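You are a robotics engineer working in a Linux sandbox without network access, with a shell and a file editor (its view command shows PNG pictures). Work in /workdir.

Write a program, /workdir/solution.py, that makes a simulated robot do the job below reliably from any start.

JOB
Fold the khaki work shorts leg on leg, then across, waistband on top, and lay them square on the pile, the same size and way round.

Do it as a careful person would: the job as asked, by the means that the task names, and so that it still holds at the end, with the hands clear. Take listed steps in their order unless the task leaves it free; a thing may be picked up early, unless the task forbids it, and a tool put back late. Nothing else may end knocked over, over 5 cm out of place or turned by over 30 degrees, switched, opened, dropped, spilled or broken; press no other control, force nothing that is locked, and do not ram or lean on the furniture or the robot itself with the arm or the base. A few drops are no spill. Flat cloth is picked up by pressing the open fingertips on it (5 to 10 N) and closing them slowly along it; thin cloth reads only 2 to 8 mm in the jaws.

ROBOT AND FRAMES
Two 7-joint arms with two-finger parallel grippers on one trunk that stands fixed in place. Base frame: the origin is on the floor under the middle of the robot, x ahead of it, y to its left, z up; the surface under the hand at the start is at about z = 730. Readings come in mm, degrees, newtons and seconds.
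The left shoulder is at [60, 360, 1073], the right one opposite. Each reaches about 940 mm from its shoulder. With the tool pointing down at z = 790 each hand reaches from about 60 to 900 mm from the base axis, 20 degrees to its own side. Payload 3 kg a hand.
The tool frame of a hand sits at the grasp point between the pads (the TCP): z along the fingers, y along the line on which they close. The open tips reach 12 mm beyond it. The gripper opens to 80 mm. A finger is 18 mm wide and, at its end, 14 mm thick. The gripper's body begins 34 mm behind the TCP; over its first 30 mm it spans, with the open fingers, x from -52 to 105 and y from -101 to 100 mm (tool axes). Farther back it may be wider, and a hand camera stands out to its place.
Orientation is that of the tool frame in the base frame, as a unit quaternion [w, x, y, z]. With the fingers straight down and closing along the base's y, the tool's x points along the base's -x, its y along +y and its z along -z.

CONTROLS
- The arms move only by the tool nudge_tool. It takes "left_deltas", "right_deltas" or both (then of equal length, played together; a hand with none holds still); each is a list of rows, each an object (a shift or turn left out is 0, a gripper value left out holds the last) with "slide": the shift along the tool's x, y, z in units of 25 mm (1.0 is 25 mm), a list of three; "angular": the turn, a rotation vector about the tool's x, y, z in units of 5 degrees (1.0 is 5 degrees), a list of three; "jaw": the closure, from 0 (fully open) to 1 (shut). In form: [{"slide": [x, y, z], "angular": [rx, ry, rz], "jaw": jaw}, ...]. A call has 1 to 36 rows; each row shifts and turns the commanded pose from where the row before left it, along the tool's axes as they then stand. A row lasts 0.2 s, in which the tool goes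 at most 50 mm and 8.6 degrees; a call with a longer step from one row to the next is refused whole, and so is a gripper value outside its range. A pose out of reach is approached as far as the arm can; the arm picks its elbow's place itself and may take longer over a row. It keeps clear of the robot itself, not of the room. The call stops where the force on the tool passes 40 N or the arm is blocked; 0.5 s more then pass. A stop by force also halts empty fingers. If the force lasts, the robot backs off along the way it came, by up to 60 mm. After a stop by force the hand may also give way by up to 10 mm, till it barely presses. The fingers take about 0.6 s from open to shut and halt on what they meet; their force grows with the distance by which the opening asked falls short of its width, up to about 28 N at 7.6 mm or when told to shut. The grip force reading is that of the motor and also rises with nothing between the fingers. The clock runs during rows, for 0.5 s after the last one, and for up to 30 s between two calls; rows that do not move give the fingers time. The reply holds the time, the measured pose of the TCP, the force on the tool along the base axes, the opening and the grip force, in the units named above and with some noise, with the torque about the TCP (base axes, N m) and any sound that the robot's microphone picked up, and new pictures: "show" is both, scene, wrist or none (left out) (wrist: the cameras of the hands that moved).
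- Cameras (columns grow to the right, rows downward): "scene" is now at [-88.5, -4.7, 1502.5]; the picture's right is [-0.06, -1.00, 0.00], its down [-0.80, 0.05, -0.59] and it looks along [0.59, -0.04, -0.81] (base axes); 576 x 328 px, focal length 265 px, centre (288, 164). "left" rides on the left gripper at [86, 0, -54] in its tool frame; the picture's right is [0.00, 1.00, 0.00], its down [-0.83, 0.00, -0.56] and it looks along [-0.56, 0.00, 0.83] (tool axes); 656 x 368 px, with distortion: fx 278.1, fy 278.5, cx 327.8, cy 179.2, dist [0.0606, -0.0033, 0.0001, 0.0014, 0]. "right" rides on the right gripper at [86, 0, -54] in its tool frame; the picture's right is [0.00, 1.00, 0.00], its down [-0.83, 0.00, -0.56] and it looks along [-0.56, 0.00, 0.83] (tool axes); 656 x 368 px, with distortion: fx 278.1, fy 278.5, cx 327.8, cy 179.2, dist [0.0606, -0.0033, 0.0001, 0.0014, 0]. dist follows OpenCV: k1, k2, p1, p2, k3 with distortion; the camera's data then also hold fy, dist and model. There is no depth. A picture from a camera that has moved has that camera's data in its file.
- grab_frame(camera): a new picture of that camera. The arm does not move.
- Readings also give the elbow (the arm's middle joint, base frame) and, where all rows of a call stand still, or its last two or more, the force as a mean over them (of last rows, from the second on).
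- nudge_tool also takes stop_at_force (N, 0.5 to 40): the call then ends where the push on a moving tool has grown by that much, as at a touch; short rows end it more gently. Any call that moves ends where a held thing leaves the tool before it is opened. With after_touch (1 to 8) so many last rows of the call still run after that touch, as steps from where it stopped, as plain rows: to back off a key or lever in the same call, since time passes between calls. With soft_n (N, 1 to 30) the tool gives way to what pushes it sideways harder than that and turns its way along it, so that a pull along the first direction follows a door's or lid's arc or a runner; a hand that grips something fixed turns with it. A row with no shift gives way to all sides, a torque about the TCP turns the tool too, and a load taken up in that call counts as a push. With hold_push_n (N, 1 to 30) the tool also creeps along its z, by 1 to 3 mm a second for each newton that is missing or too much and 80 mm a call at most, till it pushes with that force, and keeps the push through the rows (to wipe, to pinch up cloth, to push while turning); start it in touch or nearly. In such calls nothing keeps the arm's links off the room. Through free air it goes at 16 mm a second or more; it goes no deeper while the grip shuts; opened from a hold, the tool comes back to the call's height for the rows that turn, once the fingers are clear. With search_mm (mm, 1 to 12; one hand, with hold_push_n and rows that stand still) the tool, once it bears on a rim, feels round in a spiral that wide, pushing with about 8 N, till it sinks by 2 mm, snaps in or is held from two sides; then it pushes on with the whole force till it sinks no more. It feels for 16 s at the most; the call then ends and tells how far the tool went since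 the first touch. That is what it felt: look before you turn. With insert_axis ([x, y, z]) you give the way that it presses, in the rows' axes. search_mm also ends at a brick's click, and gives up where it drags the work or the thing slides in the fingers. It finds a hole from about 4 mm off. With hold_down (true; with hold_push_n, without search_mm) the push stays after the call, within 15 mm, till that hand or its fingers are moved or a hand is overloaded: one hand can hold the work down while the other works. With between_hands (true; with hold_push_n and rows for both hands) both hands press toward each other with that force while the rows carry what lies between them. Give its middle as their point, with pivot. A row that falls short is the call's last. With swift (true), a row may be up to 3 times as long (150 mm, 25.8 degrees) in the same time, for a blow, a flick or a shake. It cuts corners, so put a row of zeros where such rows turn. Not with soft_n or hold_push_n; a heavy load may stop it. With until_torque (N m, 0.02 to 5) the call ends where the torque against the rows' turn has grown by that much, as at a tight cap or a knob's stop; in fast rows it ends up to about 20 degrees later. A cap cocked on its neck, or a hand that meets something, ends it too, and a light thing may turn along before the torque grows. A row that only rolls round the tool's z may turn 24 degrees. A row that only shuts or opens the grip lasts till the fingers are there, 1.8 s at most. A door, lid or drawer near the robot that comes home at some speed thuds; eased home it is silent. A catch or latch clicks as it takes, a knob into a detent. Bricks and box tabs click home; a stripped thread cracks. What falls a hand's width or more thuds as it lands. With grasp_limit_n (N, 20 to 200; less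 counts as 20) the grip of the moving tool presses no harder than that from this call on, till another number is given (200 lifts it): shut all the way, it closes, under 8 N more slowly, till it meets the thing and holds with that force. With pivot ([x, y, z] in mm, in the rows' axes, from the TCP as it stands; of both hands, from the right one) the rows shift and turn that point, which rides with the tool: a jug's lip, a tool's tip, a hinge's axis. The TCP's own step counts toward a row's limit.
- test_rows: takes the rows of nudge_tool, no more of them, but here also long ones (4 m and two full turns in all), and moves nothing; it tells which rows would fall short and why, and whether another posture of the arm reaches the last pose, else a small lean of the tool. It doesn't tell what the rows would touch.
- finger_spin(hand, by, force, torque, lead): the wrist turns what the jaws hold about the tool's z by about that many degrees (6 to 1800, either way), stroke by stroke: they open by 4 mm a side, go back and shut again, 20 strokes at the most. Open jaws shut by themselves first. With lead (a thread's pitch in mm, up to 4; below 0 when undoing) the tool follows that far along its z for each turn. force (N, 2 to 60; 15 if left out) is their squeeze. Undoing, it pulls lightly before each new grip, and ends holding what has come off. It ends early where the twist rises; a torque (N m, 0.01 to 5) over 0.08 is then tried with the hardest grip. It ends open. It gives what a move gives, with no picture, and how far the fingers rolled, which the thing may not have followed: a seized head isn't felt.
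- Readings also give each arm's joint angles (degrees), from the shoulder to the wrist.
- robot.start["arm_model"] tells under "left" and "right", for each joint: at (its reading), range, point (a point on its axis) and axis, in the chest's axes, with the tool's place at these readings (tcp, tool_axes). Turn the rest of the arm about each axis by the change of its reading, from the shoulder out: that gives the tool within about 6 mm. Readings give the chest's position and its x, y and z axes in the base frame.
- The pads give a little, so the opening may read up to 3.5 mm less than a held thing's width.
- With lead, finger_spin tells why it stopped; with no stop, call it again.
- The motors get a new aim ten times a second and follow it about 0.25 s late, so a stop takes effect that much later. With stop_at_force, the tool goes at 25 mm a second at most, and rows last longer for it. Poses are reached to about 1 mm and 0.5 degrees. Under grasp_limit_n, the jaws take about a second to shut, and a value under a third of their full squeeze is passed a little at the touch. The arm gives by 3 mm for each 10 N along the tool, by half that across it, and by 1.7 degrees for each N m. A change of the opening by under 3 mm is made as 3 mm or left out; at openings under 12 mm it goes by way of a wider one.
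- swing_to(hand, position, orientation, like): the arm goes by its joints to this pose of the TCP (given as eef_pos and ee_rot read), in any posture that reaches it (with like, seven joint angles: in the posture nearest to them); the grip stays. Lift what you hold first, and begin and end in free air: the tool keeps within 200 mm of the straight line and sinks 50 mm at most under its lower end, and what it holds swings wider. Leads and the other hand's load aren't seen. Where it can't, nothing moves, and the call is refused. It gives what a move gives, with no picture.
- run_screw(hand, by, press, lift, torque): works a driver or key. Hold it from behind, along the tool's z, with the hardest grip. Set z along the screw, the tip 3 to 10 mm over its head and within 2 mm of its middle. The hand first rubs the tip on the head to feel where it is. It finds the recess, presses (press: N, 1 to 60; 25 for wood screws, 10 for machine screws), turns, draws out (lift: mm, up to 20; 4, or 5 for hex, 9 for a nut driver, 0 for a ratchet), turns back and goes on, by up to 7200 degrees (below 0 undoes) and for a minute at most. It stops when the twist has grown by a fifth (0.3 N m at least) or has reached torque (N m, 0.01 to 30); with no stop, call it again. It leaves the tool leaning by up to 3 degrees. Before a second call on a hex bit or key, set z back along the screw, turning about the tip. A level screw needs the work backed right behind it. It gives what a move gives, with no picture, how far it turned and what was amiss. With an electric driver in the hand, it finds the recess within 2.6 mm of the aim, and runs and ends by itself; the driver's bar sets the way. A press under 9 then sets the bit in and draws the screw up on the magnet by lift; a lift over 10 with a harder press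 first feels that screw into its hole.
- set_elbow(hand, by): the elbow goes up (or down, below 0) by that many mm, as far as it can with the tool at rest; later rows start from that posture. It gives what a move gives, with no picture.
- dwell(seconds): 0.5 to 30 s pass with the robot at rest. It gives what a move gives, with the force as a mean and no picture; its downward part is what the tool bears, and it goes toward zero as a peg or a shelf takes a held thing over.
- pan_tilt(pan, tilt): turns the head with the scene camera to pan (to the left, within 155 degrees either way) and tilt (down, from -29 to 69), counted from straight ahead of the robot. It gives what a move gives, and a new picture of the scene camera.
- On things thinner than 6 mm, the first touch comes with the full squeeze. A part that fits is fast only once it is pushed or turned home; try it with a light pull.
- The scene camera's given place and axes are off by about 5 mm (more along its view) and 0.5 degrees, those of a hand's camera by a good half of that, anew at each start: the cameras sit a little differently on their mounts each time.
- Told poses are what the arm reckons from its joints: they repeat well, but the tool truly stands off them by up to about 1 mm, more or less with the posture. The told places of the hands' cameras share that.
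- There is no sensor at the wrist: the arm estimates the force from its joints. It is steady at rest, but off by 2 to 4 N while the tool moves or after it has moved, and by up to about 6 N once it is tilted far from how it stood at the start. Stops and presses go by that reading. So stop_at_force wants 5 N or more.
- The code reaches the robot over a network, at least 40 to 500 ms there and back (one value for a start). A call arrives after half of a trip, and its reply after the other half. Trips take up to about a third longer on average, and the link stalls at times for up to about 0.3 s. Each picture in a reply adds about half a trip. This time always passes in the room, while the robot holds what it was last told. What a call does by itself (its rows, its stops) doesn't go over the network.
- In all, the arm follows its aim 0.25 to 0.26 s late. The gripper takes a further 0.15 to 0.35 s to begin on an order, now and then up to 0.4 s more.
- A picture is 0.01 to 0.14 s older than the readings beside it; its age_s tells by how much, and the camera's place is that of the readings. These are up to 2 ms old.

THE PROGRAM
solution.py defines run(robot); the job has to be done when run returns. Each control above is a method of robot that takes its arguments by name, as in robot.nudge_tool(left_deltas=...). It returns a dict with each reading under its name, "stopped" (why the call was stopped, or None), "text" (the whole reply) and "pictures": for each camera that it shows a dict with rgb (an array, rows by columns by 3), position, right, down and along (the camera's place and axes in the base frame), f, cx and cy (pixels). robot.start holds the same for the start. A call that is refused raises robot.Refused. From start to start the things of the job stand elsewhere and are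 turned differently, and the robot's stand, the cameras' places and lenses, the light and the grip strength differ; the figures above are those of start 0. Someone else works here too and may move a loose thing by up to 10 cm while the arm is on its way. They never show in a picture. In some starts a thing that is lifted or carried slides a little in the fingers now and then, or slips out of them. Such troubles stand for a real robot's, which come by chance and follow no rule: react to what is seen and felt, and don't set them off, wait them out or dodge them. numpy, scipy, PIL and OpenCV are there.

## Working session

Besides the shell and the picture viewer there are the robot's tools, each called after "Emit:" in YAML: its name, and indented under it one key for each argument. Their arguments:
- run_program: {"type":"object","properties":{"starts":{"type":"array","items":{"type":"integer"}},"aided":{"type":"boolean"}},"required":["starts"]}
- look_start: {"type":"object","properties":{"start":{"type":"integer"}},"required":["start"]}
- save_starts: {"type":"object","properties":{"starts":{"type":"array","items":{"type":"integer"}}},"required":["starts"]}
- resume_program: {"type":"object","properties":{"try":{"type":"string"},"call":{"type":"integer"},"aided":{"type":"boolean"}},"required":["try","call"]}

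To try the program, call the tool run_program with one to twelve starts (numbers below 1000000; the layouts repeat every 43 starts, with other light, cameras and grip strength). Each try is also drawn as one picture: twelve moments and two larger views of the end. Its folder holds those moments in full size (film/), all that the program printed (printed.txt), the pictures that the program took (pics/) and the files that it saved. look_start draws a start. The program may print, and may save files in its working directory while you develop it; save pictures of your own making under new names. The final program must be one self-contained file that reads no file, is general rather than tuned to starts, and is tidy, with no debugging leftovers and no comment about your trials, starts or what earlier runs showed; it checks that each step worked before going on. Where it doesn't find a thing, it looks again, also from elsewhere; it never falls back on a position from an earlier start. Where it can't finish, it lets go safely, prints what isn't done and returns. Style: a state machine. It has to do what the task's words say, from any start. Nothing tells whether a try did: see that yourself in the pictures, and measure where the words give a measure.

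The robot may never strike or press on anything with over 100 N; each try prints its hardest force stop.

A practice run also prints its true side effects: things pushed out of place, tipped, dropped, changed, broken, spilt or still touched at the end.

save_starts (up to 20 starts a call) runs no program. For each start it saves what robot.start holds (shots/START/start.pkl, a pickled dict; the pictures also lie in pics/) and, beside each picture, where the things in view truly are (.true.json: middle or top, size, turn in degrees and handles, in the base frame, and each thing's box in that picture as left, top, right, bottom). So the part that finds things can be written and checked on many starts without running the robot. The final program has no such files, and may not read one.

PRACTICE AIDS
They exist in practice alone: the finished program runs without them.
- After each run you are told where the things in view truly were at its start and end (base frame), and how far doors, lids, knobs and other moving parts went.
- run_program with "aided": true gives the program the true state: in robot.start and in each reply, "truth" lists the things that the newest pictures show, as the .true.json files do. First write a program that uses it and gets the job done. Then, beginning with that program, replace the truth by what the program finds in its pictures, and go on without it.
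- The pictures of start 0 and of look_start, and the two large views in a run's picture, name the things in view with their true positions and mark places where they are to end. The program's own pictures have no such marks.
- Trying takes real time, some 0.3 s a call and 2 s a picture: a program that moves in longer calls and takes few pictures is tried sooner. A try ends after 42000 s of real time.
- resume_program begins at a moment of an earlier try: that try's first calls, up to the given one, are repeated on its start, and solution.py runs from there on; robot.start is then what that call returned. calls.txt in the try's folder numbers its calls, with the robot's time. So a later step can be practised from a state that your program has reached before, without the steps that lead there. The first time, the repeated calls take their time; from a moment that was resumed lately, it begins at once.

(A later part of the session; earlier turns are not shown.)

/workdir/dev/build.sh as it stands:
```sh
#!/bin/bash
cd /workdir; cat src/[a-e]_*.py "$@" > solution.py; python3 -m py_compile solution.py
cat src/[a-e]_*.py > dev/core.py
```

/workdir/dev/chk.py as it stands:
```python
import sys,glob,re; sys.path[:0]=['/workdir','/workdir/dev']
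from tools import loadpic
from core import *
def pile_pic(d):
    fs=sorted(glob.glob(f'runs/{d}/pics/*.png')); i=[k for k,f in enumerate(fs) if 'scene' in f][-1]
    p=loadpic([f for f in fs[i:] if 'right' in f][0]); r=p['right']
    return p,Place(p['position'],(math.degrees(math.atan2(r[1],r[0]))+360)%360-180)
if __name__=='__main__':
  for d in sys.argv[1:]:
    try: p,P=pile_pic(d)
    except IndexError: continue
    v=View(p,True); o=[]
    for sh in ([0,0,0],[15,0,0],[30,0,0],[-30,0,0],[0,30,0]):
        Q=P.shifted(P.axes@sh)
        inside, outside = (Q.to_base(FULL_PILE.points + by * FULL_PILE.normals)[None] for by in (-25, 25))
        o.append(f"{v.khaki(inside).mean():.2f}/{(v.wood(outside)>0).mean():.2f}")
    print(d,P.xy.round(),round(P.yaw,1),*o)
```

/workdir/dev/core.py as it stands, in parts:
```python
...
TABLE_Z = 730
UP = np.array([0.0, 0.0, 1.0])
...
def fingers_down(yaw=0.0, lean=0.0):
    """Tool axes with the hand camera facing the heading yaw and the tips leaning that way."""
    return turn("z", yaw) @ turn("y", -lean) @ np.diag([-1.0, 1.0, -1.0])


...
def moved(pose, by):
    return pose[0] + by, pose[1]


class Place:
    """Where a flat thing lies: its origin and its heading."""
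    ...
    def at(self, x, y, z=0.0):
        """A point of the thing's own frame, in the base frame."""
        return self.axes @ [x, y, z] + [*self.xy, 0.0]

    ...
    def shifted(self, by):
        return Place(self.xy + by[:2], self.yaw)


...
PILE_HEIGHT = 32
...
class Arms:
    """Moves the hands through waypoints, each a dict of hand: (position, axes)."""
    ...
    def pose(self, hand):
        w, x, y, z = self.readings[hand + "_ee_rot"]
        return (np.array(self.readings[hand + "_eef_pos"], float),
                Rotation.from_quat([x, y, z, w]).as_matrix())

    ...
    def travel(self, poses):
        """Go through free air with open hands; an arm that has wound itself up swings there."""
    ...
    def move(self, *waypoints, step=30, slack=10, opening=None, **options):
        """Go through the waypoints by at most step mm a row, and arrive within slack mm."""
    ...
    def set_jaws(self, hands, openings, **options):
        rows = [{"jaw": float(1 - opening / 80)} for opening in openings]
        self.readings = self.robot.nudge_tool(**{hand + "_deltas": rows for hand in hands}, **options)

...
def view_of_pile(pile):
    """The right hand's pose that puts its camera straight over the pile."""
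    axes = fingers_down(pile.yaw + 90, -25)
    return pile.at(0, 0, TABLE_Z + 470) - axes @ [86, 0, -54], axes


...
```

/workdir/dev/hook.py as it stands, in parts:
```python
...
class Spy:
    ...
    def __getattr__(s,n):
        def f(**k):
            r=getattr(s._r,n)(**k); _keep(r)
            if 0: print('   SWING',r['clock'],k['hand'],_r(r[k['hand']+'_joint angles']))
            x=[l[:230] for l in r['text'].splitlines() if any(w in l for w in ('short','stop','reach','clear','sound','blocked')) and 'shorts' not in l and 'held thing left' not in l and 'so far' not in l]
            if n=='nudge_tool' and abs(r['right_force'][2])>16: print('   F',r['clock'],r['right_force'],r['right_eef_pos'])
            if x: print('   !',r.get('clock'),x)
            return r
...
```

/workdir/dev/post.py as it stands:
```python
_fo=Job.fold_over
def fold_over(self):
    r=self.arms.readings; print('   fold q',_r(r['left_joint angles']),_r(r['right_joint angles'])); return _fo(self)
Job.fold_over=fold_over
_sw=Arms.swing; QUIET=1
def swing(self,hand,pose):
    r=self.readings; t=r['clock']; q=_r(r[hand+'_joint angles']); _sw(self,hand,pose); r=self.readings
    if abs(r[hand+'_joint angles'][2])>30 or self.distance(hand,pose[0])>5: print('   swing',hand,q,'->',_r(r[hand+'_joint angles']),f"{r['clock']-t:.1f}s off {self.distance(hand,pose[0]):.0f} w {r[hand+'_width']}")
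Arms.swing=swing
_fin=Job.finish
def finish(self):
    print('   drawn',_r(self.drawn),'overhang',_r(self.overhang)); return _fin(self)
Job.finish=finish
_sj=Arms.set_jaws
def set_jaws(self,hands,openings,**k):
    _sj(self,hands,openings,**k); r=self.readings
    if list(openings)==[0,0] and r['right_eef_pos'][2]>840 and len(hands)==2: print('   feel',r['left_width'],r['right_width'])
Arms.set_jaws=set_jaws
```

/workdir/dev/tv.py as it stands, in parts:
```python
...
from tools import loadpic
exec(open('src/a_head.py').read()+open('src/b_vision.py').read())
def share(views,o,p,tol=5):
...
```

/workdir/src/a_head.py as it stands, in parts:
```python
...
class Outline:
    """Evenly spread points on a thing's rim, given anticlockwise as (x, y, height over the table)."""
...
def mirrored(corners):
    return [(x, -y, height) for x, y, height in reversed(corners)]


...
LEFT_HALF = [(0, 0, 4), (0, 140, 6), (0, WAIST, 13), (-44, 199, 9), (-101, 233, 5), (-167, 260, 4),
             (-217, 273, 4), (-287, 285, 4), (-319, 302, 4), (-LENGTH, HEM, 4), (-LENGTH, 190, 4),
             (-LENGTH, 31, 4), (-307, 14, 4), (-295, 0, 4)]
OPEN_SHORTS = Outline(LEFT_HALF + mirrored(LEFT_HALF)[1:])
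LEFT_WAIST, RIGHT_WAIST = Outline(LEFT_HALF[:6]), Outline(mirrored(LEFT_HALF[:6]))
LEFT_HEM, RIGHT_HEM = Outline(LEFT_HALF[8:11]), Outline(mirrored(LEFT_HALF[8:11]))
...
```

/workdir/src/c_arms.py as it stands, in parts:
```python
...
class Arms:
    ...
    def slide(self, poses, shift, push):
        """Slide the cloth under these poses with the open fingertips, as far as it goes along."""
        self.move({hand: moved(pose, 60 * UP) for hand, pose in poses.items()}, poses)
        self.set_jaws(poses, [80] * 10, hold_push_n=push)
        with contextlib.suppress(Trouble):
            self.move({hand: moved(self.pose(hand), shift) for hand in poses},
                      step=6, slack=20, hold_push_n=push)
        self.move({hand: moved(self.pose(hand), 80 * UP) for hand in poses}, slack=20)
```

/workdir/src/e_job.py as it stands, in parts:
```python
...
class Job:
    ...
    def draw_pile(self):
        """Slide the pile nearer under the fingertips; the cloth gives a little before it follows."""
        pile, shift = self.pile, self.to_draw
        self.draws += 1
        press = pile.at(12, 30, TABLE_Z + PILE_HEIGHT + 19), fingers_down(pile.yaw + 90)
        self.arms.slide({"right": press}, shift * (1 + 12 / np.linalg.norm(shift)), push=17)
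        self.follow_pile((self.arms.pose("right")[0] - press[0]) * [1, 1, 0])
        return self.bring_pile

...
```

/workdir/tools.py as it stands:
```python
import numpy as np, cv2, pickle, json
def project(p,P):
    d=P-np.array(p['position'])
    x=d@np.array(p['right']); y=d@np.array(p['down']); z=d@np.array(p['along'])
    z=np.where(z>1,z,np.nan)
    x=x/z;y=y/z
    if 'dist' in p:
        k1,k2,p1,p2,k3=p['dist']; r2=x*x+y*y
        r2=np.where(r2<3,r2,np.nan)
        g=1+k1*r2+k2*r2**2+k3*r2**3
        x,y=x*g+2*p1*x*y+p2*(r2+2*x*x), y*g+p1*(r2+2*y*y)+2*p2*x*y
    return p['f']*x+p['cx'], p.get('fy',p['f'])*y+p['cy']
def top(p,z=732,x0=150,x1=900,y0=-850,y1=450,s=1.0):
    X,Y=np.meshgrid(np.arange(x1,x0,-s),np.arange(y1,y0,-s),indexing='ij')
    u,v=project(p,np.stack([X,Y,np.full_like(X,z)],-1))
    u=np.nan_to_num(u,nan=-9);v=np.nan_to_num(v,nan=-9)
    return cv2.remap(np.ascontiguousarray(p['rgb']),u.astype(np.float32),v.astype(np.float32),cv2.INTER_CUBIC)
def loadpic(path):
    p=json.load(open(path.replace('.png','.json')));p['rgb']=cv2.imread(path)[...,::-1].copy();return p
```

```bash
cd /workdir && grep -n grab_frame runs/090_start51/calls.txt | head -8; cat > dev/x1.py <<'E'


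def run(robot):
    a=Arms(robot); a.wall=850
    def piles():
        T=robot.grab_frame(camera='right')['truth']
        return [(np.array(t['centre'][:2]),t['yaw']+90) for k in ('grey','blue') for t in T if k in t['name']]
    for i in range(18):
        P0=piles(); pile=Place(*P0[0]); mode=i//2%3; sign=1 if i%2==0 else -1
        shift=sign*np.array([-15,70,0.])
        press=pile.at(12,30*sign,TABLE_Z+PILE_HEIGHT+19),fingers_down(pile.yaw+90)
        a.move({'right':moved(press,60*UP)},{'right':press}); log=[]
        def note(): r=a.readings; log.append((r['right_force'][2],r['right_eef_pos'][2],'STOP '+r['stopped'][:18] if r['stopped'] else ''))
        a.set_jaws(['right'],[80]*10,hold_push_n=6); note()
        push=(15,15,12)[mode]
        if mode==0: a.set_jaws(['right'],[80]*5,hold_push_n=push); note()
        else:
            try: a.move({'right':moved(a.pose('right'),-(3 if mode==1 else 2)*UP)},step=1)
            except Trouble: pass
            note()
        try: a.move({'right':moved(a.pose('right'),shift)},step=6,slack=20,hold_push_n=push)
        except Trouble: pass
        note()
        a.move({'right':moved(a.pose('right'),80*UP)},slack=50); a.travel({'right':view_of_pile(pile.shifted(shift))})
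        p,q=P0[0],piles()[0]; print(mode,log,'got',q[0]-p[0],round(q[1]-p[1]))
E
dev/build.sh dev/x1.py
```

```text
2:2 2.5 s grab_frame
6:6 10.7 s grab_frame
13:13 25.0 s grab_frame
22:22 45.2 s grab_frame
29:29 59.6 s grab_frame
35:35 71.5 s grab_frame
37:37 72.7 s grab_frame
43:43 83.5 s grab_frame
```

Emit:
resume_program:
  try: "090_start51"
  call: 29
  aided: true

```text
start 51: the program ran to its end; ended at 316 s after 144 calls; force stops 0; side effects: none; picture: runs/091_start51/film.png
truly, at the start (base frame, mm): khaki work shorts middle [533.0, 70.0, 733.0], its own corners (two of the hem, then the upper outer ends) [[279.0, 374.0, 737.0], [312.0, -259.0, 736.0], [785.0, -115.0, 737.0], [763.0, 277.0, 741.0]], the middle of its top edge [775.0, 83.0, 732.0], 100% lying open; folded grey shorts middle [592.0, -495.0, 754.0], turned -111.0 degrees; folded blue shorts middle [597.0, -481.0, 738.0], turned -114.0 degrees
truly, at the end (base frame, mm): khaki work shorts middle [560.0, -3.0, 736.0], its own corners (two of the hem, then the upper outer ends) [[352.0, -193.0, 746.0], [347.0, -205.0, 732.0], [800.0, -17.0, 734.0], [800.0, -21.0, 754.0]], the middle of its top edge [775.0, 160.0, 751.0], 51% lying open; folded grey shorts middle [635.0, -507.0, 754.0], turned -110.0 degrees; folded blue shorts middle [639.0, -494.0, 738.0], turned -112.0 degrees
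0 [(5.2, 773.0, ''), (15.0, 771.9, ''), (15.3, 772.0, '')] got [-4. 53.] 0
0 [(7.6, 772.7, ''), (14.7, 772.2, ''), (13.3, 772.0, '')] got [ 15. -64.] 0
1 [(6.4, 772.7, ''), (11.7, 772.2, ''), (12.9, 772.2, '')] got [-9. 63.] 0
1 [(5.8, 772.8, ''), (11.8, 772.3, ''), (13.9, 772.1, '')] got [ 17. -66.] 0
2 [(6.5, 772.7, ''), (8.9, 772.5, ''), (11.5, 772.0, '')] got [-14.  67.] 0
2 [(6.5, 772.6, ''), (8.8, 772.4, ''), (13.0, 772.2, '')] got [ 15. -65.] 1
0 [(6.1, 772.7, ''), (15.1, 771.9, ''), (15.5, 771.9, '')] got [-12.  66.] 0
0 [(5.4, 772.4, ''), (14.6, 772.2, ''), (14.8, 772.0, '')] got [ 16. -67.] 0
1 [(6.5, 772.5, ''), (10.5, 772.2, ''), (13.7, 771.9, '')] got [-11.  66.] 0
1 [(5.8, 772.8, ''), (11.9, 772.3, ''), (14.6, 771.9, '')] got [ 17. -67.] 0
2 [(5.8, 772.7, ''), (9.6, 772.2, ''), (13.0, 772.2, '')] got [-13.  67.] 0
2 [(6.3, 772.8, ''), (7.9, 772.6, ''), (12.0, 772.1, '')] got [ 14. -65.] 0
0 [(5.0, 773.1, ''), (16.5, 772.2, ''), (15.1, 772.1, '')] got [-12.  66.] 0
0 [(6.1, 772.7, ''), (14.6, 772.2, ''), (15.4, 772.2, '')] got [ 17. -67.] 0
1 [(6.2, 772.7, ''), (10.4, 772.3, ''), (15.0, 772.0, '')] got [-13.  66.] 0
1 [(7.0, 772.7, ''), (11.6, 772.3, ''), (14.6, 772.0, '')] got [ 17. -66.] 0
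2 [(5.6, 772.8, ''), (9.9, 772.4, ''), (11.7, 771.9, '')] got [-14.  67.] 0
2 [(6.0, 772.6, ''), (9.3, 772.2, ''), (12.1, 772.2, '')] got [ 17. -66.] 0
```

```bash
cd /workdir && python3 - <<'E'
p='src/c_arms.py'; t=open(p).read()
t=t.replace('''        self.set_jaws(poses, [80] * 10, hold_push_n=push)
        with contextlib''','''        self.set_jaws(poses, [80] * 10, hold_push_n=6)  # a light push touches down softly
        self.set_jaws(poses, [80] * 5, hold_push_n=push)
        with contextlib''')
open(p,'w').write(t)
p='src/e_job.py'; t=open(p).read()
t=t.replace('push=17)','push=15)')
t=t.replace('"""Slide the pile nearer under the fingertips; the cloth gives a little before it follows."""','"""Slide the pile nearer under the fingertips, which slip a little before it follows."""')
open(p,'w').write(t)
E
sed -i "s/abs(r\['right_force'\]\[2\])>16/abs(r['right_force'][2])>22/" dev/hook.py
dev/build.sh dev/hook.py dev/post.py; python3 dev/ontop.py 090_start51 090_start60 090_start68 090_start9 090_start3 090_start36 | grep -v pushed; grep -l "bring_shorts\|slides" runs/0[3-8]*/printed.txt; grep -c pan_tilt runs/0[4-8]*/calls.txt | grep -v ":[123]$"
```

```text
090_start51: near -139 far 143 right -158 left 172 size 330x282
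090_start60: near -147 far 139 right -155 left 156 size 311x286
090_start68: near -138 far 149 right -153 left 163 size 316x287
090_start9: near -140 far 140 right -164 left 153 size 317x280
090_start3: near -142 far 141 right -165 left 160 size 325x283
090_start36: near -143 far 143 right -147 left 163 size 310x286
runs/045_start0/calls.txt:4
runs/063_start16/calls.txt:4
runs/063_start9/calls.txt:4
runs/074_start33/calls.txt:8
runs/075_start33/calls.txt:4
runs/079_start33/calls.txt:6
runs/080_start33/calls.txt:4
runs/081_start33/calls.txt:6
runs/082_start33/calls.txt:6
runs/083_start33/calls.txt:4
runs/085_start8/calls.txt:4
```

View /workdir/m0.png

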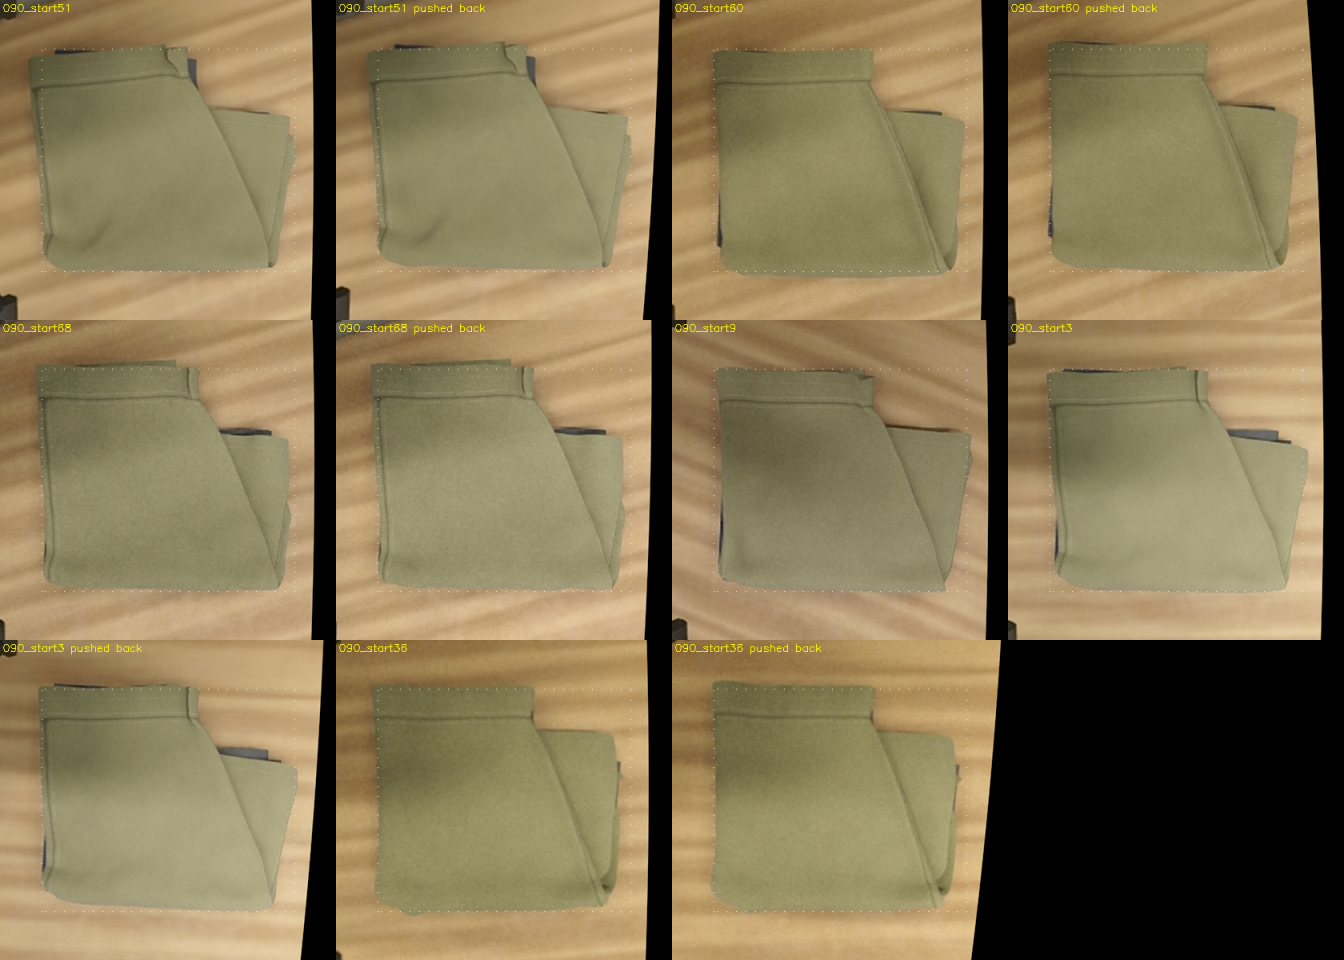

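Emit:
run_program:
  starts: [33,16,94,23,10,15]
  aided: true

```text
start 33: the program ran to its end; ended at 138 s after 65 calls; force stops 0; side effects: none; picture: runs/092_start33/film.png
truly, at the start (base frame, mm): khaki work shorts middle [593.0, 178.0, 733.0], its own corners (two of the hem, then the upper outer ends) [[358.0, 497.0, 736.0], [353.0, -137.0, 736.0], [833.0, -22.0, 737.0], [836.0, 371.0, 741.0]], the middle of its top edge [835.0, 176.0, 732.0], 100% lying open; folded grey shorts middle [605.0, -466.0, 754.0], turned -67.0 degrees; folded blue shorts middle [590.0, -454.0, 738.0], turned -70.0 degrees
truly, at the end (base frame, mm): khaki work shorts middle [579.0, -464.0, 771.0], its own corners (two of the hem, then the upper outer ends) [[674.0, -590.0, 763.0], [716.0, -589.0, 767.0], [746.0, -441.0, 767.0], [733.0, -462.0, 779.0]], the middle of its top edge [670.0, -282.0, 783.0], 32% lying open; folded grey shorts middle [605.0, -466.0, 754.0], turned -67.0 degrees; folded blue shorts middle [590.0, -454.0, 738.0], turned -70.0 degrees
   ! 11.2 ['right hand out of reach, approached as far as the arm can: row 10 (row 10: the arm is stretched; short by 40.0 mm and 0.0 degrees)']
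take_corners 11.2 w 80.0 80.0 f 0.1 0.0
take_corners 61.0 w 3.2 2.2 f 21.5 24.1
   drag [-15.  15.]
   fold q (8, 51, -3, 94, 4, 20, 0) (75, 72, -9, 55, -7, 36, 42)
   RIGHT_HEM (818, 131) 4.4 sh 1.00 err (-1, -7) moved (47, -23)
   HALVED_SHORTS (820, 122) 2.4 sh 0.89 TRUE yaw 2.8 at (822, 123) wl-wr (-10, -2, 16) hl-hr (14, 16, 14) neck (1, -12, 747) top 757
   shut 7.7 12.2 f 21.0 20.4
take_across 108.9 w 7.0 9.0 f 21.8 21.1
   wall 898.0 pile [ 600.8 -471.1] 22.6 skew 15 drawn (0, 0)
   feel 0.0 0.0
   FULL_PILE (594, -481) 24.0 sh 0.60 err (-11, -15) 1.0
   q (-37, -14, 34, 129, -19, 53, -105)
RESULT 133.2 a -145..140 n -157..149 size 306x285 top 796 C [(-135, 133, 779), (-145, -130, 787), (54, -157, 767), (133, 149, 774)] hl,hr,wr,wl [(15, -141, 763), (54, -157, 767), (140, -32, 767), (119, -46, 779)] neck (132, 144, 783)
   drawn (0, 0, 0) overhang (-7, -10)
Done.

start 16: the program ran to its end; ended at 104 s after 52 calls; force stops 0; side effects: none; picture: runs/092_start16/film.png
truly, at the start (base frame, mm): khaki work shorts middle [583.0, 120.0, 733.0], its own corners (two of the hem, then the upper outer ends) [[329.0, 424.0, 737.0], [362.0, -209.0, 736.0], [835.0, -65.0, 737.0], [813.0, 327.0, 741.0]], the middle of its top edge [825.0, 133.0, 732.0], 100% lying open; folded grey shorts middle [548.0, -415.0, 754.0], turned -73.0 degrees; folded blue shorts middle [539.0, -407.0, 738.0], turned -76.0 degrees
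truly, at the end (base frame, mm): khaki work shorts middle [529.0, -405.0, 771.0], its own corners (two of the hem, then the upper outer ends) [[617.0, -543.0, 764.0], [643.0, -553.0, 763.0], [697.0, -406.0, 765.0], [679.0, -420.0, 783.0]], the middle of its top edge [638.0, -232.0, 782.0], 31% lying open; folded grey shorts middle [548.0, -415.0, 754.0], turned -73.0 degrees; folded blue shorts middle [539.0, -407.0, 738.0], turned -76.0 degrees
take_corners 30.2 w 5.0 3.2 f 19.8 23.1
   drag [0. 0.]
   fold q (1, 50, 0, 98, -4, 17, 8) (75, 72, -6, 56, -10, 35, 39)
   RIGHT_HEM (816, 177) 6.0 sh 1.00 err (-1, 5) moved (19, 4)
   HALVED_SHORTS (814, 166) 5.4 sh 0.89 TRUE yaw 5.9 at (815, 169) wl-wr (-9, 1, 16) hl-hr (9, 18, 15) neck (0, -10, 744) top 757
   shut 6.8 8.6 f 30.5 22.7
take_across 75.2 w 6.5 8.3 f 28.3 24.7
   wall 900.0 pile [ 545.6 -413.5] 15.8 skew 15 drawn (0, 0)
   feel 0.0 0.0
   FULL_PILE (544, -420) 15.2 sh 0.90 err (-4, -5) -1.8
   q (-51, -30, 53, 134, -1, 57, -106)
RESULT 99.3 a -142..145 n -160..151 size 311x287 top 801 C [(-117, 148, 788), (-142, -118, 787), (51, -160, 763), (140, 151, 772)] hl,hr,wr,wl [(29, -143, 764), (51, -160, 763), (145, -35, 765), (124, -43, 783)] neck (140, 149, 782)
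   drawn (0, 0, 0) overhang (-1, -6)
Done.

start 94: the program ran to its end; ended at 140 s after 68 calls; force stops 0; side effects: none; picture: runs/092_start94/film.png
truly, at the start (base frame, mm): khaki work shorts middle [533.0, 70.0, 733.0], its own corners (two of the hem, then the upper outer ends) [[279.0, 374.0, 737.0], [312.0, -259.0, 736.0], [785.0, -115.0, 737.0], [763.0, 277.0, 741.0]], the middle of its top edge [775.0, 83.0, 732.0], 100% lying open
truly, at the end (base frame, mm): khaki work shorts middle [560.0, -479.0, 771.0], its own corners (two of the hem, then the upper outer ends) [[505.0, -636.0, 751.0], [532.0, -670.0, 757.0], [693.0, -586.0, 763.0], [692.0, -581.0, 785.0]], the middle of its top edge [762.0, -415.0, 783.0], 33% lying open; folded grey shorts middle [575.0, -495.0, 754.0], turned -115.0 degrees; folded blue shorts middle [584.0, -479.0, 738.0], turned -118.0 degrees
take_corners 32.5 w 4.6 2.6 f 21.4 20.7
   drag [ 0. 55.]
   fold q (2, 43, -1, 112, -4, 11, 9) (69, 72, 11, 53, -22, 47, 43)
   RIGHT_HEM (759, 192) 9.4 sh 1.00 err (-1, 6) moved (29, -6)
   draw from (588, -497) -21 asked (-20, 70) got (-14, 68) 0
   HALVED_SHORTS (768, 167) 7.6 sh 0.79 TRUE yaw 7.9 at (767, 175) wl-wr (13, -2, 18) hl-hr (21, -1, 11) neck (1, -13, 747) top 766
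   shut 7.2 9.4 f 15.3 19.9
take_across 98.9 w 7.2 8.2 f 14.6 17.4
   wall 842.0 pile [ 574.3 -429. ] -21.4 skew 30 drawn (-14, 68)
   feel 0.0 0.0
   FULL_PILE (559, -435) -20.2 sh 0.60 err (-19, -8) 1.8
   q (65, 5, -60, 109, -18, 80, -60)
RESULT 123.4 a -145..146 n -177..155 size 332x291 top 811 C [(-145, -156, 766), (38, -177, 757), (135, 155, 773), (-122, 132, 795)] hl,hr,wr,wl [(-1, -158, 751), (38, -177, 757), (146, -31, 763), (143, -26, 785)] neck (133, 153, 783)
   FULL_PILE (555, -502) -24.4 sh 0.60 err (-20, -7) 0.6
   drawn (-18, 1, 0) overhang (-15, -6)
Done.

start 23: the program ran to its end; ended at 142 s after 68 calls; force stops 0; side effects: none; picture: runs/092_start23/film.png
truly, at the start (base frame, mm): khaki work shorts middle [533.0, 20.0, 733.0], its own corners (two of the hem, then the upper outer ends) [[279.0, 324.0, 737.0], [312.0, -309.0, 736.0], [785.0, -165.0, 737.0], [763.0, 227.0, 741.0]], the middle of its top edge [775.0, 33.0, 732.0], 100% lying open; folded grey shorts middle [576.0, -533.0, 754.0], turned -96.0 degrees; folded blue shorts middle [569.0, -526.0, 738.0], turned -99.0 degrees
truly, at the end (base frame, mm): khaki work shorts middle [565.0, -507.0, 772.0], its own corners (two of the hem, then the upper outer ends) [[591.0, -670.0, 766.0], [631.0, -684.0, 762.0], [722.0, -568.0, 766.0], [718.0, -562.0, 783.0]], the middle of its top edge [727.0, -374.0, 772.0], 31% lying open; folded grey shorts middle [585.0, -528.0, 754.0], turned -94.0 degrees; folded blue shorts middle [576.0, -525.0, 738.0], turned -96.0 degrees
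take_corners 36.9 w 6.3 3.0 f 11.2 6.2
   drag [ 0. 20.]
   fold q (9, 44, -1, 109, -10, 13, 21) (68, 61, 5, 68, -2, 56, 29)
   RIGHT_HEM (762, 96) 7.5 sh 0.84 err (0, 2) moved (21, -7)
   draw from (571, -531) -6 asked (-10, 60) got (-5, 60) 0
   HALVED_SHORTS (761, 89) 7.1 sh 0.97 TRUE yaw 6.7 at (765, 87) wl-wr (1, 9, 18) hl-hr (8, 15, 10) neck (2, -8, 736) top 764
   shut 9.9 8.6 f 22.1 12.2
take_across 101.5 w 9.3 8.4 f 21.6 11.6
   wall 846.0 pile [ 566.3 -471.5] -6.2 skew 20 drawn (-5, 60)
   feel 0.0 0.0
   FULL_PILE (561, -471) -4.4 sh 0.88 err (-10, 2) 1.6
   q (-92, -52, 75, 120, 28, 72, -113)
RESULT 125.1 a -136..139 n -152..163 size 315x275 top 799 C [(-136, -126, 767), (55, -152, 762), (133, 163, 772), (-126, 144, 778)] hl,hr,wr,wl [(14, -141, 766), (55, -152, 762), (139, -31, 766), (134, -26, 783)] neck (133, 163, 772)
   FULL_PILE (575, -527) -1.9 sh 0.89 err (-10, 1) 2.1
   drawn (9, 4, 0) overhang (-5, 0)
Done.

start 10: the program ran to its end; ended at 140 s after 68 calls; force stops 0; side effects: none; picture: runs/092_start10/film.png
truly, at the start (base frame, mm): khaki work shorts middle [577.0, 69.0, 733.0], its own corners (two of the hem, then the upper outer ends) [[326.0, 375.0, 737.0], [353.0, -258.0, 736.0], [827.0, -118.0, 737.0], [809.0, 274.0, 741.0]], the middle of its top edge [819.0, 80.0, 732.0], 100% lying open; folded grey shorts middle [568.0, -570.0, 754.0], turned -100.0 degrees; folded blue shorts middle [564.0, -561.0, 738.0], turned -103.0 degrees
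truly, at the end (base frame, mm): khaki work shorts middle [560.0, -550.0, 771.0], its own corners (two of the hem, then the upper outer ends) [[570.0, -715.0, 763.0], [599.0, -736.0, 769.0], [709.0, -618.0, 767.0], [702.0, -619.0, 781.0]], the middle of its top edge [731.0, -432.0, 780.0], 32% lying open; folded grey shorts middle [576.0, -568.0, 754.0], turned -98.0 degrees; folded blue shorts middle [571.0, -561.0, 738.0], turned -100.0 degrees
take_corners 35.3 w 4.6 3.8 f 23.2 4.9
   drag [ 0. 45.]
   fold q (3, 49, -1, 99, -2, 17, 6) (72, 71, -1, 56, -12, 39, 38)
   RIGHT_HEM (804, 168) 8.5 sh 1.00 err (1, -8) moved (30, -16)
   draw from (564, -570) -10 asked (-15, 110) got (-13, 115) 0
   HALVED_SHORTS (811, 154) 6.2 sh 0.98 TRUE yaw 6.8 at (808, 160) wl-wr (1, 0, 15) hl-hr (8, 5, 15) neck (3, -10, 745) top 759
   shut 10.4 10.5 f 22.2 21.0
take_across 97.6 w 9.9 9.2 f 21.0 17.7
   wall 900.0 pile [ 551.5 -454.7] -10.7 skew 20 drawn (-13, 115)
   feel 0.0 0.0
   FULL_PILE (547, -455) -10.5 sh 0.77 err (-8, -1) 0.5
   q (-89, -52, 74, 120, 25, 75, -106)
RESULT 122.8 a -141..138 n -163..155 size 318x279 top 797 C [(-141, -126, 772), (46, -163, 769), (134, 155, 780), (-120, 153, 790)] hl,hr,wr,wl [(14, -146, 763), (46, -163, 769), (138, -30, 767), (132, -33, 781)] neck (134, 155, 780)
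   FULL_PILE (568, -569) -7.8 sh 0.77 err (-8, -1) 0.2
   drawn (9, 1, 0) overhang (-4, 0)
Done.

start 15: the program ran to its end; ended at 146 s after 68 calls; force stops 0; side effects: none; picture: runs/092_start15/film.png
truly, at the start (base frame, mm): khaki work shorts middle [533.0, -80.0, 733.0], its own corners (two of the hem, then the upper outer ends) [[279.0, 224.0, 737.0], [312.0, -409.0, 736.0], [785.0, -265.0, 737.0], [763.0, 127.0, 741.0]], the middle of its top edge [775.0, -67.0, 732.0], 100% lying open; folded grey shorts middle [586.0, -595.0, 754.0], turned -88.0 degrees; folded blue shorts middle [578.0, -597.0, 738.0], turned -91.0 degrees
truly, at the end (base frame, mm): khaki work shorts middle [582.0, -586.0, 772.0], its own corners (two of the hem, then the upper outer ends) [[630.0, -755.0, 760.0], [666.0, -760.0, 760.0], [746.0, -599.0, 762.0], [745.0, -617.0, 778.0]], the middle of its top edge [716.0, -428.0, 783.0], 33% lying open; folded grey shorts middle [594.0, -599.0, 754.0], turned -86.0 degrees; folded blue shorts middle [587.0, -599.0, 738.0], turned -88.0 degrees
take_corners 34.2 w 4.4 2.6 f 26.6 25.4
   drag [  0. 125.]
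   fold q (10, 44, -2, 109, -10, 13, 21) (68, 61, 5, 69, -2, 56, 29)
   RIGHT_HEM (759, 109) 9.7 sh 0.81 err (-4, 0) moved (33, -8)
   PILE (588, -603) 1.9 sh 0.97 err (2, -8) -0.1
   PILE (565, -512) 1.6 sh 0.97 err (2, -8) -0.4
   draw from (588, -603) 2 asked (-25, 90) got (-23, 91) 0
   PILE (565, -512) 1.7 sh 0.97 err (2, -8) -0.3
   HALVED_SHORTS (771, 84) 7.7 sh 0.91 TRUE yaw 8.6 at (768, 100) wl-wr (1, -8, 17) hl-hr (16, 2, 7) neck (0, -15, 749) top 758
   shut 7.0 8.5 f 29.5 24.2
take_across 101.0 w 6.7 8.5 f 29.1 23.3
   wall 844.0 pile [ 565.3 -511.8] 1.7 skew 20 drawn (-23, 91)
   feel 0.0 0.0
   FULL_PILE (566, -517) 3.8 sh 0.62 err (3, -13) 1.8
   q (-12, -9, 8, 125, -26, 64, -84)
RESULT 127.1 a -130..151 n -166..167 size 333x281 top 802 C [(-118, 134, 787), (-130, -141, 770), (58, -166, 760), (134, 167, 775)] hl,hr,wr,wl [(22, -159, 760), (58, -166, 760), (151, -12, 762), (149, -29, 778)] neck (135, 160, 783)
   FULL_PILE (598, -612) 6.2 sh 0.62 err (4, -13) 2.2
   drawn (9, -4, 0) overhang (1, -5)
Done.
```

```bash
cd /workdir && python3 dev/ontop.py 092_start33 092_start16 092_start94 092_start23 092_start10 092_start15
```

```text
092_start33: near -148 far 142 right -157 left 151 size 308x290
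092_start16: near -143 far 141 right -155 left 149 size 304x284
092_start94: near -150 far 146 right -169 left 149 size 318x296
092_start94 pushed back: near -138 far 158 right -157 left 161 size 318x296
092_start23: near -144 far 138 right -145 left 160 size 305x282
092_start23 pushed back: near -140 far 146 right -147 left 156 size 303x286
092_start10: near -145 far 141 right -164 left 162 size 326x286
092_start10 pushed back: near -140 far 146 right -163 left 163 size 326x286
092_start15: near -134 far 153 right -165 left 167 size 332x287
092_start15 pushed back: near -137 far 150 right -161 left 166 size 327x287
```

View /workdir/m0.png

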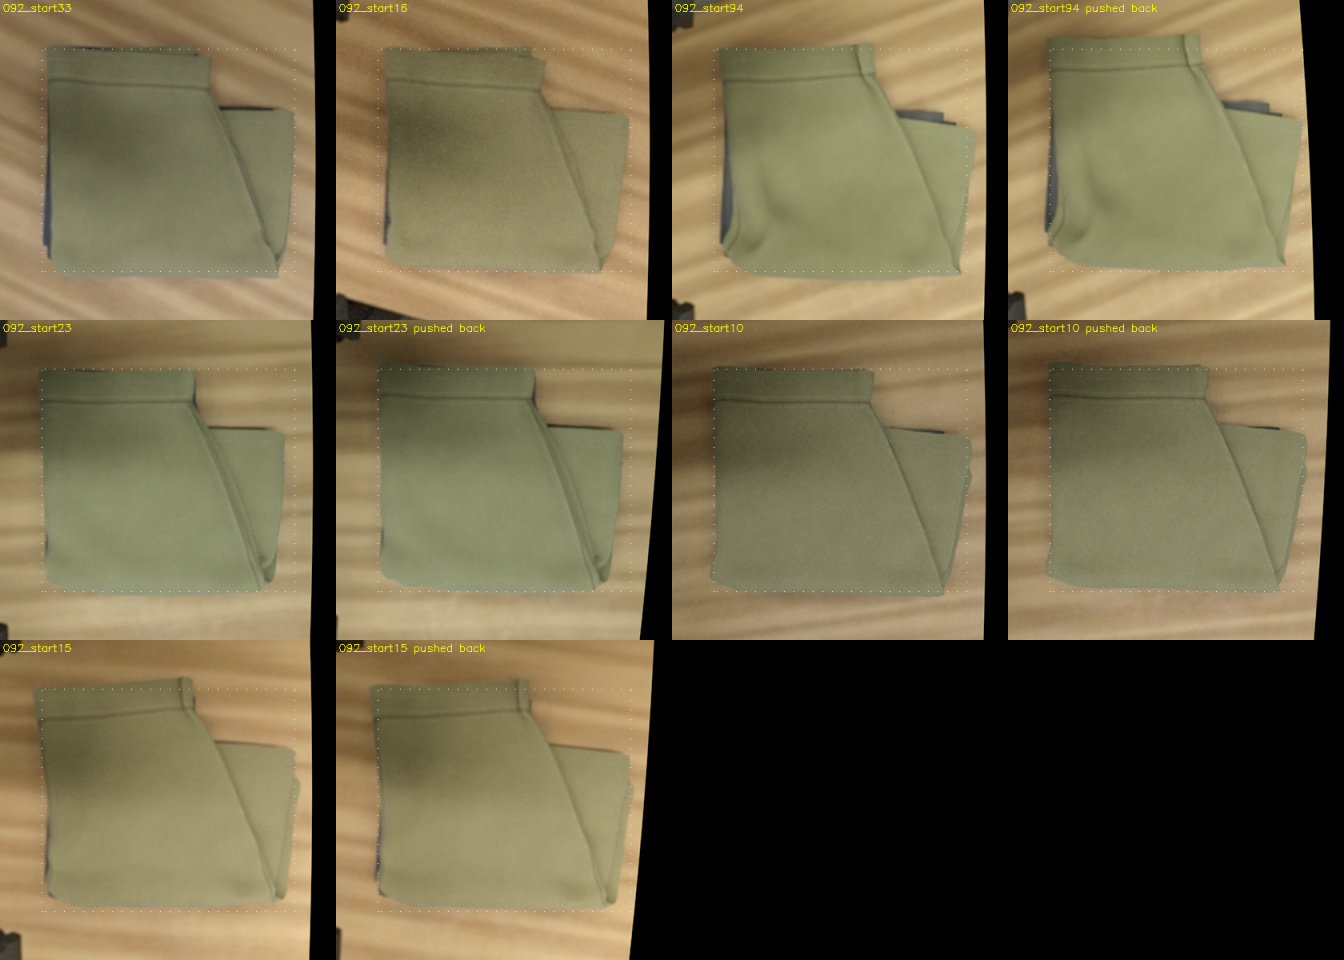

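```bash
cd /workdir && dev/build.sh && awk 'length>110{print FILENAME":"NR": "length}' solution.py; python3 -m pyflakes solution.py 2>&1 | head; grep -n -i "truth\|debug\|start [0-9]\|trial\|open(" solution.py; sed -n '/^CROSS_FOLD/,/^def waist_grip/p;/^def laying_skew/,/^def push_plan/p' solution.py; sed -n '/^class Job/,/def run(self)/p;/def bring_pile/,/def take_across/p' solution.py; python3 - <<'E'
import ast,re
t=open('/workdir/solution.py').read(); T=ast.parse(t)
names=set()
for n in ast.walk(T):
    if isinstance(n,(ast.FunctionDef,ast.ClassDef)): names.add(n.name)
    if isinstance(n,ast.Name) and n.id.isupper(): names.add(n.id)
print('used once:',[n for n in names if len(re.findall(r'\b'+n+r'\b',t))<2])
E
```

```text
python3.13: No module named pyflakes
CROSS_FOLD = 266                   # from the waistband's top edge to the cross grips
SPAN, SPLAY = 207, 2.5             # length and slant of the line between the cross grips
LAY_INSET = 29                     # from the pile's left edge to the left hand
BOTH_LEGS = 4.5                    # least opening of jaws that hold both legs
END_TILTS = (18, 6, 0)             # forward tilts of the hands at the pile's near edge

SKEW_COSTS = {15: 0, 20: 0, 25: 50, 30: 140}  # the more askew the shorts hang, the more the hems tuck in
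DRAW_COST = 40                     # of any draw of the pile; all costs count as mm of drawing
SHORTFALL = np.array([-6, 10, 0])  # by how much a drawn pile may stay behind
DRAW_ANGLE = 18                    # slant on which the pile is drawn nearer
PUSH_ANGLE = 28                    # greatest slant of a push on the pile's side


def waist_grip(shorts):
def laying_skew(pile, wall):
    """The least skew that brings the laying path within reach and short of the wall, or None."""
    for skew in SKEW_COSTS:
        if all(within_reach("left", *poses["left"]) and max(map(front_of, poses.values())) < wall
               for poses in laying_path(pile, skew, END_TILTS[0])):
            return skew
    return None


def pile_shift_needed(pile, drawn, shorts, wall):
    """The best further shift of the pile, to the left and nearer; nil if none is needed or helps.

    It is short, allows a small skew and stops before the halved shorts. With what has been drawn
    already it keeps near the slant, since a push on the pile's side undoes only that.
    """
    ahead, rim = turn("z", pile.yaw + DRAW_ANGLE)[:, 0], shorts.to_base(HALVED_SHORTS.points)

    def cost(shift):
        remainder = max(0.0, -(drawn + shift) @ ahead)
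        there, effort = pile, 0
        if shift.any():
            there, effort = pile.shifted(shift - SHORTFALL), DRAW_COST + np.linalg.norm(shift)
            gap = cdist(pile.shifted(shift).to_base(PILE.points)[:, :2], rim[:, :2]).min()
            if remainder > 40 or gap < 15:
                return math.inf
        return effort + remainder ** 2 / 4 + SKEW_COSTS.get(laying_skew(there, wall), math.inf)

    return min((np.array([x, y, 0.0]) for x in range(0, -100, -5) for y in range(0, 300, 10)), key=cost)


def push_plan(pile, wanted):
class Job:
    """The state machine. Each state does one step, checks it and returns the next state."""

    STEPS = ("folding the legs", "laying the shorts on the pile")
    MAX_TROUBLES = 5
    MAX_MOVES = 4

    def __init__(self, robot):
        self.robot = robot
        self.arms = Arms(robot)
        self.shorts = self.at_waist = self.at_hem = self.fold = None
        self.pile = self.pile_by_head = self.skew = self.near_edge = None
        self.to_draw, self.drawn, self.overhang = np.zeros(3), np.zeros(3), np.zeros(2)
        self.slides = self.draws = self.pushes = 0
        self.way_here = []
        self.laid = False
        self.undone = self.STEPS

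    def run(self):
    def bring_pile(self):
        """Measure the pile and see whether the shorts can be laid on it where it is."""
        self.look_at_pile()
        self.to_draw = pile_shift_needed(self.pile, self.drawn, self.shorts, self.arms.wall)
        if self.to_draw.any() and self.draws < self.MAX_MOVES:
            return self.draw_pile
        if not laying_skew(self.pile, self.arms.wall):
            print("bring_pile: the pile does not come within reach")
            return self.return_pile
        self.pile_by_head = self.pile_seen_by_head()
        return self.take_across

    def draw_pile(self):
        """Slide the pile nearer under the fingertips, which slip a little before it follows."""
        pile, shift = self.pile, self.to_draw
        self.draws += 1
        press = pile.at(12, 30, TABLE_Z + PILE_HEIGHT + 19), fingers_down(pile.yaw + 90)
        self.arms.slide({"right": press}, shift * (1 + 12 / np.linalg.norm(shift)), push=15)
        self.follow_pile((self.arms.pose("right")[0] - press[0]) * [1, 1, 0])
        return self.bring_pile

    def take_across(self):
used once: ['RIGHT_WAIST']
```

```bash
cd /workdir && python3 - <<'E'
p='src/a_head.py'; t=open(p).read()
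t=t.replace('LEFT_WAIST, RIGHT_WAIST = Outline(LEFT_HALF[:6]), Outline(mirrored(LEFT_HALF[:6]))','LEFT_WAIST = Outline(LEFT_HALF[:6])')
open(p,'w').write(t)
E
dev/build.sh && tail -5 solution.py && wc -l solution.py && cp solution.py dev/solution_v093.py; ls runs | sed 's/.*start//' | sort -n | uniq | tr '\n' ' '
```

```text
        print("Not done: " + "; ".join(self.undone) if self.undone else "Done.")


def run(robot):
    Job(robot).run()
878 solution.py
0 1 2 3 5 6 8 9 10 11 13 14 15 16 17 18 20 21 22 23 24 25 26 27 28 29 30 31 32 33 34 35 36 37 43 44 47 50 51 55 60 68 86 94 
```

Emit:
run_program:
  starts: [38,39,40,41,42,103]

```text
start 38: the program ran to its end; ended at 151 s after 68 calls; force stops 0; side effects: none; picture: runs/093_start38/film.png
truly, at the start (base frame, mm): khaki work shorts middle [583.0, -30.0, 733.0], its own corners (two of the hem, then the upper outer ends) [[329.0, 274.0, 737.0], [362.0, -359.0, 736.0], [835.0, -215.0, 737.0], [813.0, 177.0, 741.0]], the middle of its top edge [825.0, -17.0, 732.0], 100% lying open; folded grey shorts middle [579.0, -540.0, 754.0], turned -90.0 degrees; folded blue shorts middle [571.0, -542.0, 738.0], turned -92.0 degrees
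truly, at the end (base frame, mm): khaki work shorts middle [554.0, -523.0, 772.0], its own corners (two of the hem, then the upper outer ends) [[569.0, -672.0, 763.0], [617.0, -700.0, 769.0], [710.0, -569.0, 766.0], [710.0, -570.0, 781.0]], the middle of its top edge [707.0, -379.0, 774.0], 32% lying open; folded grey shorts middle [573.0, -537.0, 754.0], turned -92.0 degrees; folded blue shorts middle [564.0, -536.0, 738.0], turned -94.0 degrees
Done.

start 39: the program ran to its end; ended at 109 s after 52 calls; force stops 0; side effects: none; picture: runs/093_start39/film.png
truly, at the start (base frame, mm): khaki work shorts middle [533.0, 120.0, 733.0], its own corners (two of the hem, then the upper outer ends) [[279.0, 424.0, 737.0], [312.0, -209.0, 736.0], [785.0, -65.0, 737.0], [763.0, 327.0, 741.0]], the middle of its top edge [775.0, 133.0, 732.0], 100% lying open; folded grey shorts middle [593.0, -403.0, 754.0], turned -72.0 degrees; folded blue shorts middle [582.0, -394.0, 738.0], turned -74.0 degrees
truly, at the end (base frame, mm): khaki work shorts middle [574.0, -394.0, 771.0], its own corners (two of the hem, then the upper outer ends) [[665.0, -536.0, 766.0], [699.0, -531.0, 757.0], [737.0, -401.0, 767.0], [730.0, -403.0, 781.0]], the middle of its top edge [682.0, -220.0, 776.0], 32% lying open; folded grey shorts middle [593.0, -403.0, 754.0], turned -72.0 degrees; folded blue shorts middle [582.0, -394.0, 738.0], turned -74.0 degrees
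Done.

start 40: the program ran to its end; ended at 108 s after 53 calls; force stops 0; side effects: none; picture: runs/093_start40/film.png
truly, at the start (base frame, mm): khaki work shorts middle [533.0, 20.0, 733.0], its own corners (two of the hem, then the upper outer ends) [[279.0, 324.0, 737.0], [312.0, -309.0, 736.0], [785.0, -165.0, 737.0], [764.0, 227.0, 741.0]], the middle of its top edge [775.0, 33.0, 732.0], 100% lying open; folded grey shorts middle [450.0, -510.0, 754.0], turned -91.0 degrees; folded blue shorts middle [442.0, -510.0, 738.0], turned -94.0 degrees
truly, at the end (base frame, mm): khaki work shorts middle [434.0, -500.0, 771.0], its own corners (two of the hem, then the upper outer ends) [[464.0, -678.0, 747.0], [504.0, -667.0, 757.0], [586.0, -555.0, 766.0], [584.0, -555.0, 780.0]], the middle of its top edge [592.0, -367.0, 778.0], 32% lying open; folded grey shorts middle [450.0, -510.0, 754.0], turned -91.0 degrees; folded blue shorts middle [442.0, -510.0, 738.0], turned -94.0 degrees
Done.

start 41: the program ran to its end; ended at 103 s after 53 calls; force stops 0; side effects: none; picture: runs/093_start41/film.png
truly, at the start (base frame, mm): khaki work shorts middle [533.0, 20.0, 733.0], its own corners (two of the hem, then the upper outer ends) [[279.0, 324.0, 737.0], [312.0, -309.0, 736.0], [785.0, -165.0, 737.0], [763.0, 227.0, 741.0]], the middle of its top edge [775.0, 33.0, 732.0], 100% lying open; folded grey shorts middle [486.0, -524.0, 754.0], turned -100.0 degrees; folded blue shorts middle [482.0, -515.0, 738.0], turned -103.0 degrees
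truly, at the end (base frame, mm): khaki work shorts middle [468.0, -506.0, 772.0], its own corners (two of the hem, then the upper outer ends) [[459.0, -645.0, 763.0], [515.0, -679.0, 763.0], [615.0, -582.0, 767.0], [609.0, -583.0, 781.0]], the middle of its top edge [643.0, -394.0, 776.0], 31% lying open; folded grey shorts middle [486.0, -524.0, 754.0], turned -100.0 degrees; folded blue shorts middle [482.0, -515.0, 738.0], turned -103.0 degrees
Done.

start 42: the program ran to its end; ended at 126 s after 53 calls; force stops 0; side effects: none; picture: runs/093_start42/film.png
truly, at the start (base frame, mm): khaki work shorts middle [533.0, 70.0, 733.0], its own corners (two of the hem, then the upper outer ends) [[279.0, 374.0, 737.0], [312.0, -259.0, 736.0], [785.0, -115.0, 737.0], [764.0, 277.0, 741.0]], the middle of its top edge [775.0, 83.0, 732.0], 100% lying open; folded grey shorts middle [540.0, -463.0, 754.0], turned -106.0 degrees; folded blue shorts middle [541.0, -451.0, 738.0], turned -109.0 degrees
truly, at the end (base frame, mm): khaki work shorts middle [528.0, -447.0, 773.0], its own corners (two of the hem, then the upper outer ends) [[501.0, -602.0, 764.0], [537.0, -638.0, 765.0], [666.0, -534.0, 766.0], [662.0, -537.0, 781.0]], the middle of its top edge [717.0, -354.0, 779.0], 31% lying open; folded grey shorts middle [540.0, -463.0, 754.0], turned -106.0 degrees; folded blue shorts middle [541.0, -451.0, 738.0], turned -109.0 degrees
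Done.

start 103: the program ran to its end; ended at 152 s after 77 calls; force stops 0; side effects: none; picture: runs/093_start103/film.png
truly, at the start (base frame, mm): khaki work shorts middle [533.0, 20.0, 733.0], its own corners (two of the hem, then the upper outer ends) [[279.0, 324.0, 737.0], [312.0, -309.0, 736.0], [785.0, -165.0, 737.0], [763.0, 227.0, 741.0]], the middle of its top edge [775.0, 33.0, 732.0], 100% lying open
truly, at the end (base frame, mm): khaki work shorts middle [565.0, -542.0, 773.0], its own corners (two of the hem, then the upper outer ends) [[528.0, -691.0, 763.0], [565.0, -734.0, 764.0], [693.0, -648.0, 766.0], [693.0, -646.0, 779.0]], the middle of its top edge [763.0, -468.0, 772.0], 32% lying open; folded grey shorts middle [578.0, -570.0, 754.0], turned -114.0 degrees; folded blue shorts middle [586.0, -556.0, 738.0], turned -117.0 degrees
Done.
```

```bash
cd /workdir && python3 dev/ontop.py 093_start38 093_start39 093_start40 093_start41 093_start42 093_start103
```

```text
093_start38: near -144 far 142 right -163 left 159 size 322x286
093_start38 pushed back: near -141 far 148 right -159 left 161 size 320x289
093_start39: near -144 far 149 right -155 left 155 size 310x293
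093_start40: near -143 far 146 right -166 left 152 size 318x289
093_start41: near -145 far 138 right -153 left 153 size 306x283
093_start42: near -146 far 143 right -164 left 154 size 318x289
093_start103: near -151 far 139 right -151 left 168 size 319x290
093_start103 pushed back: near -139 far 154 right -153 left 161 size 314x293
```

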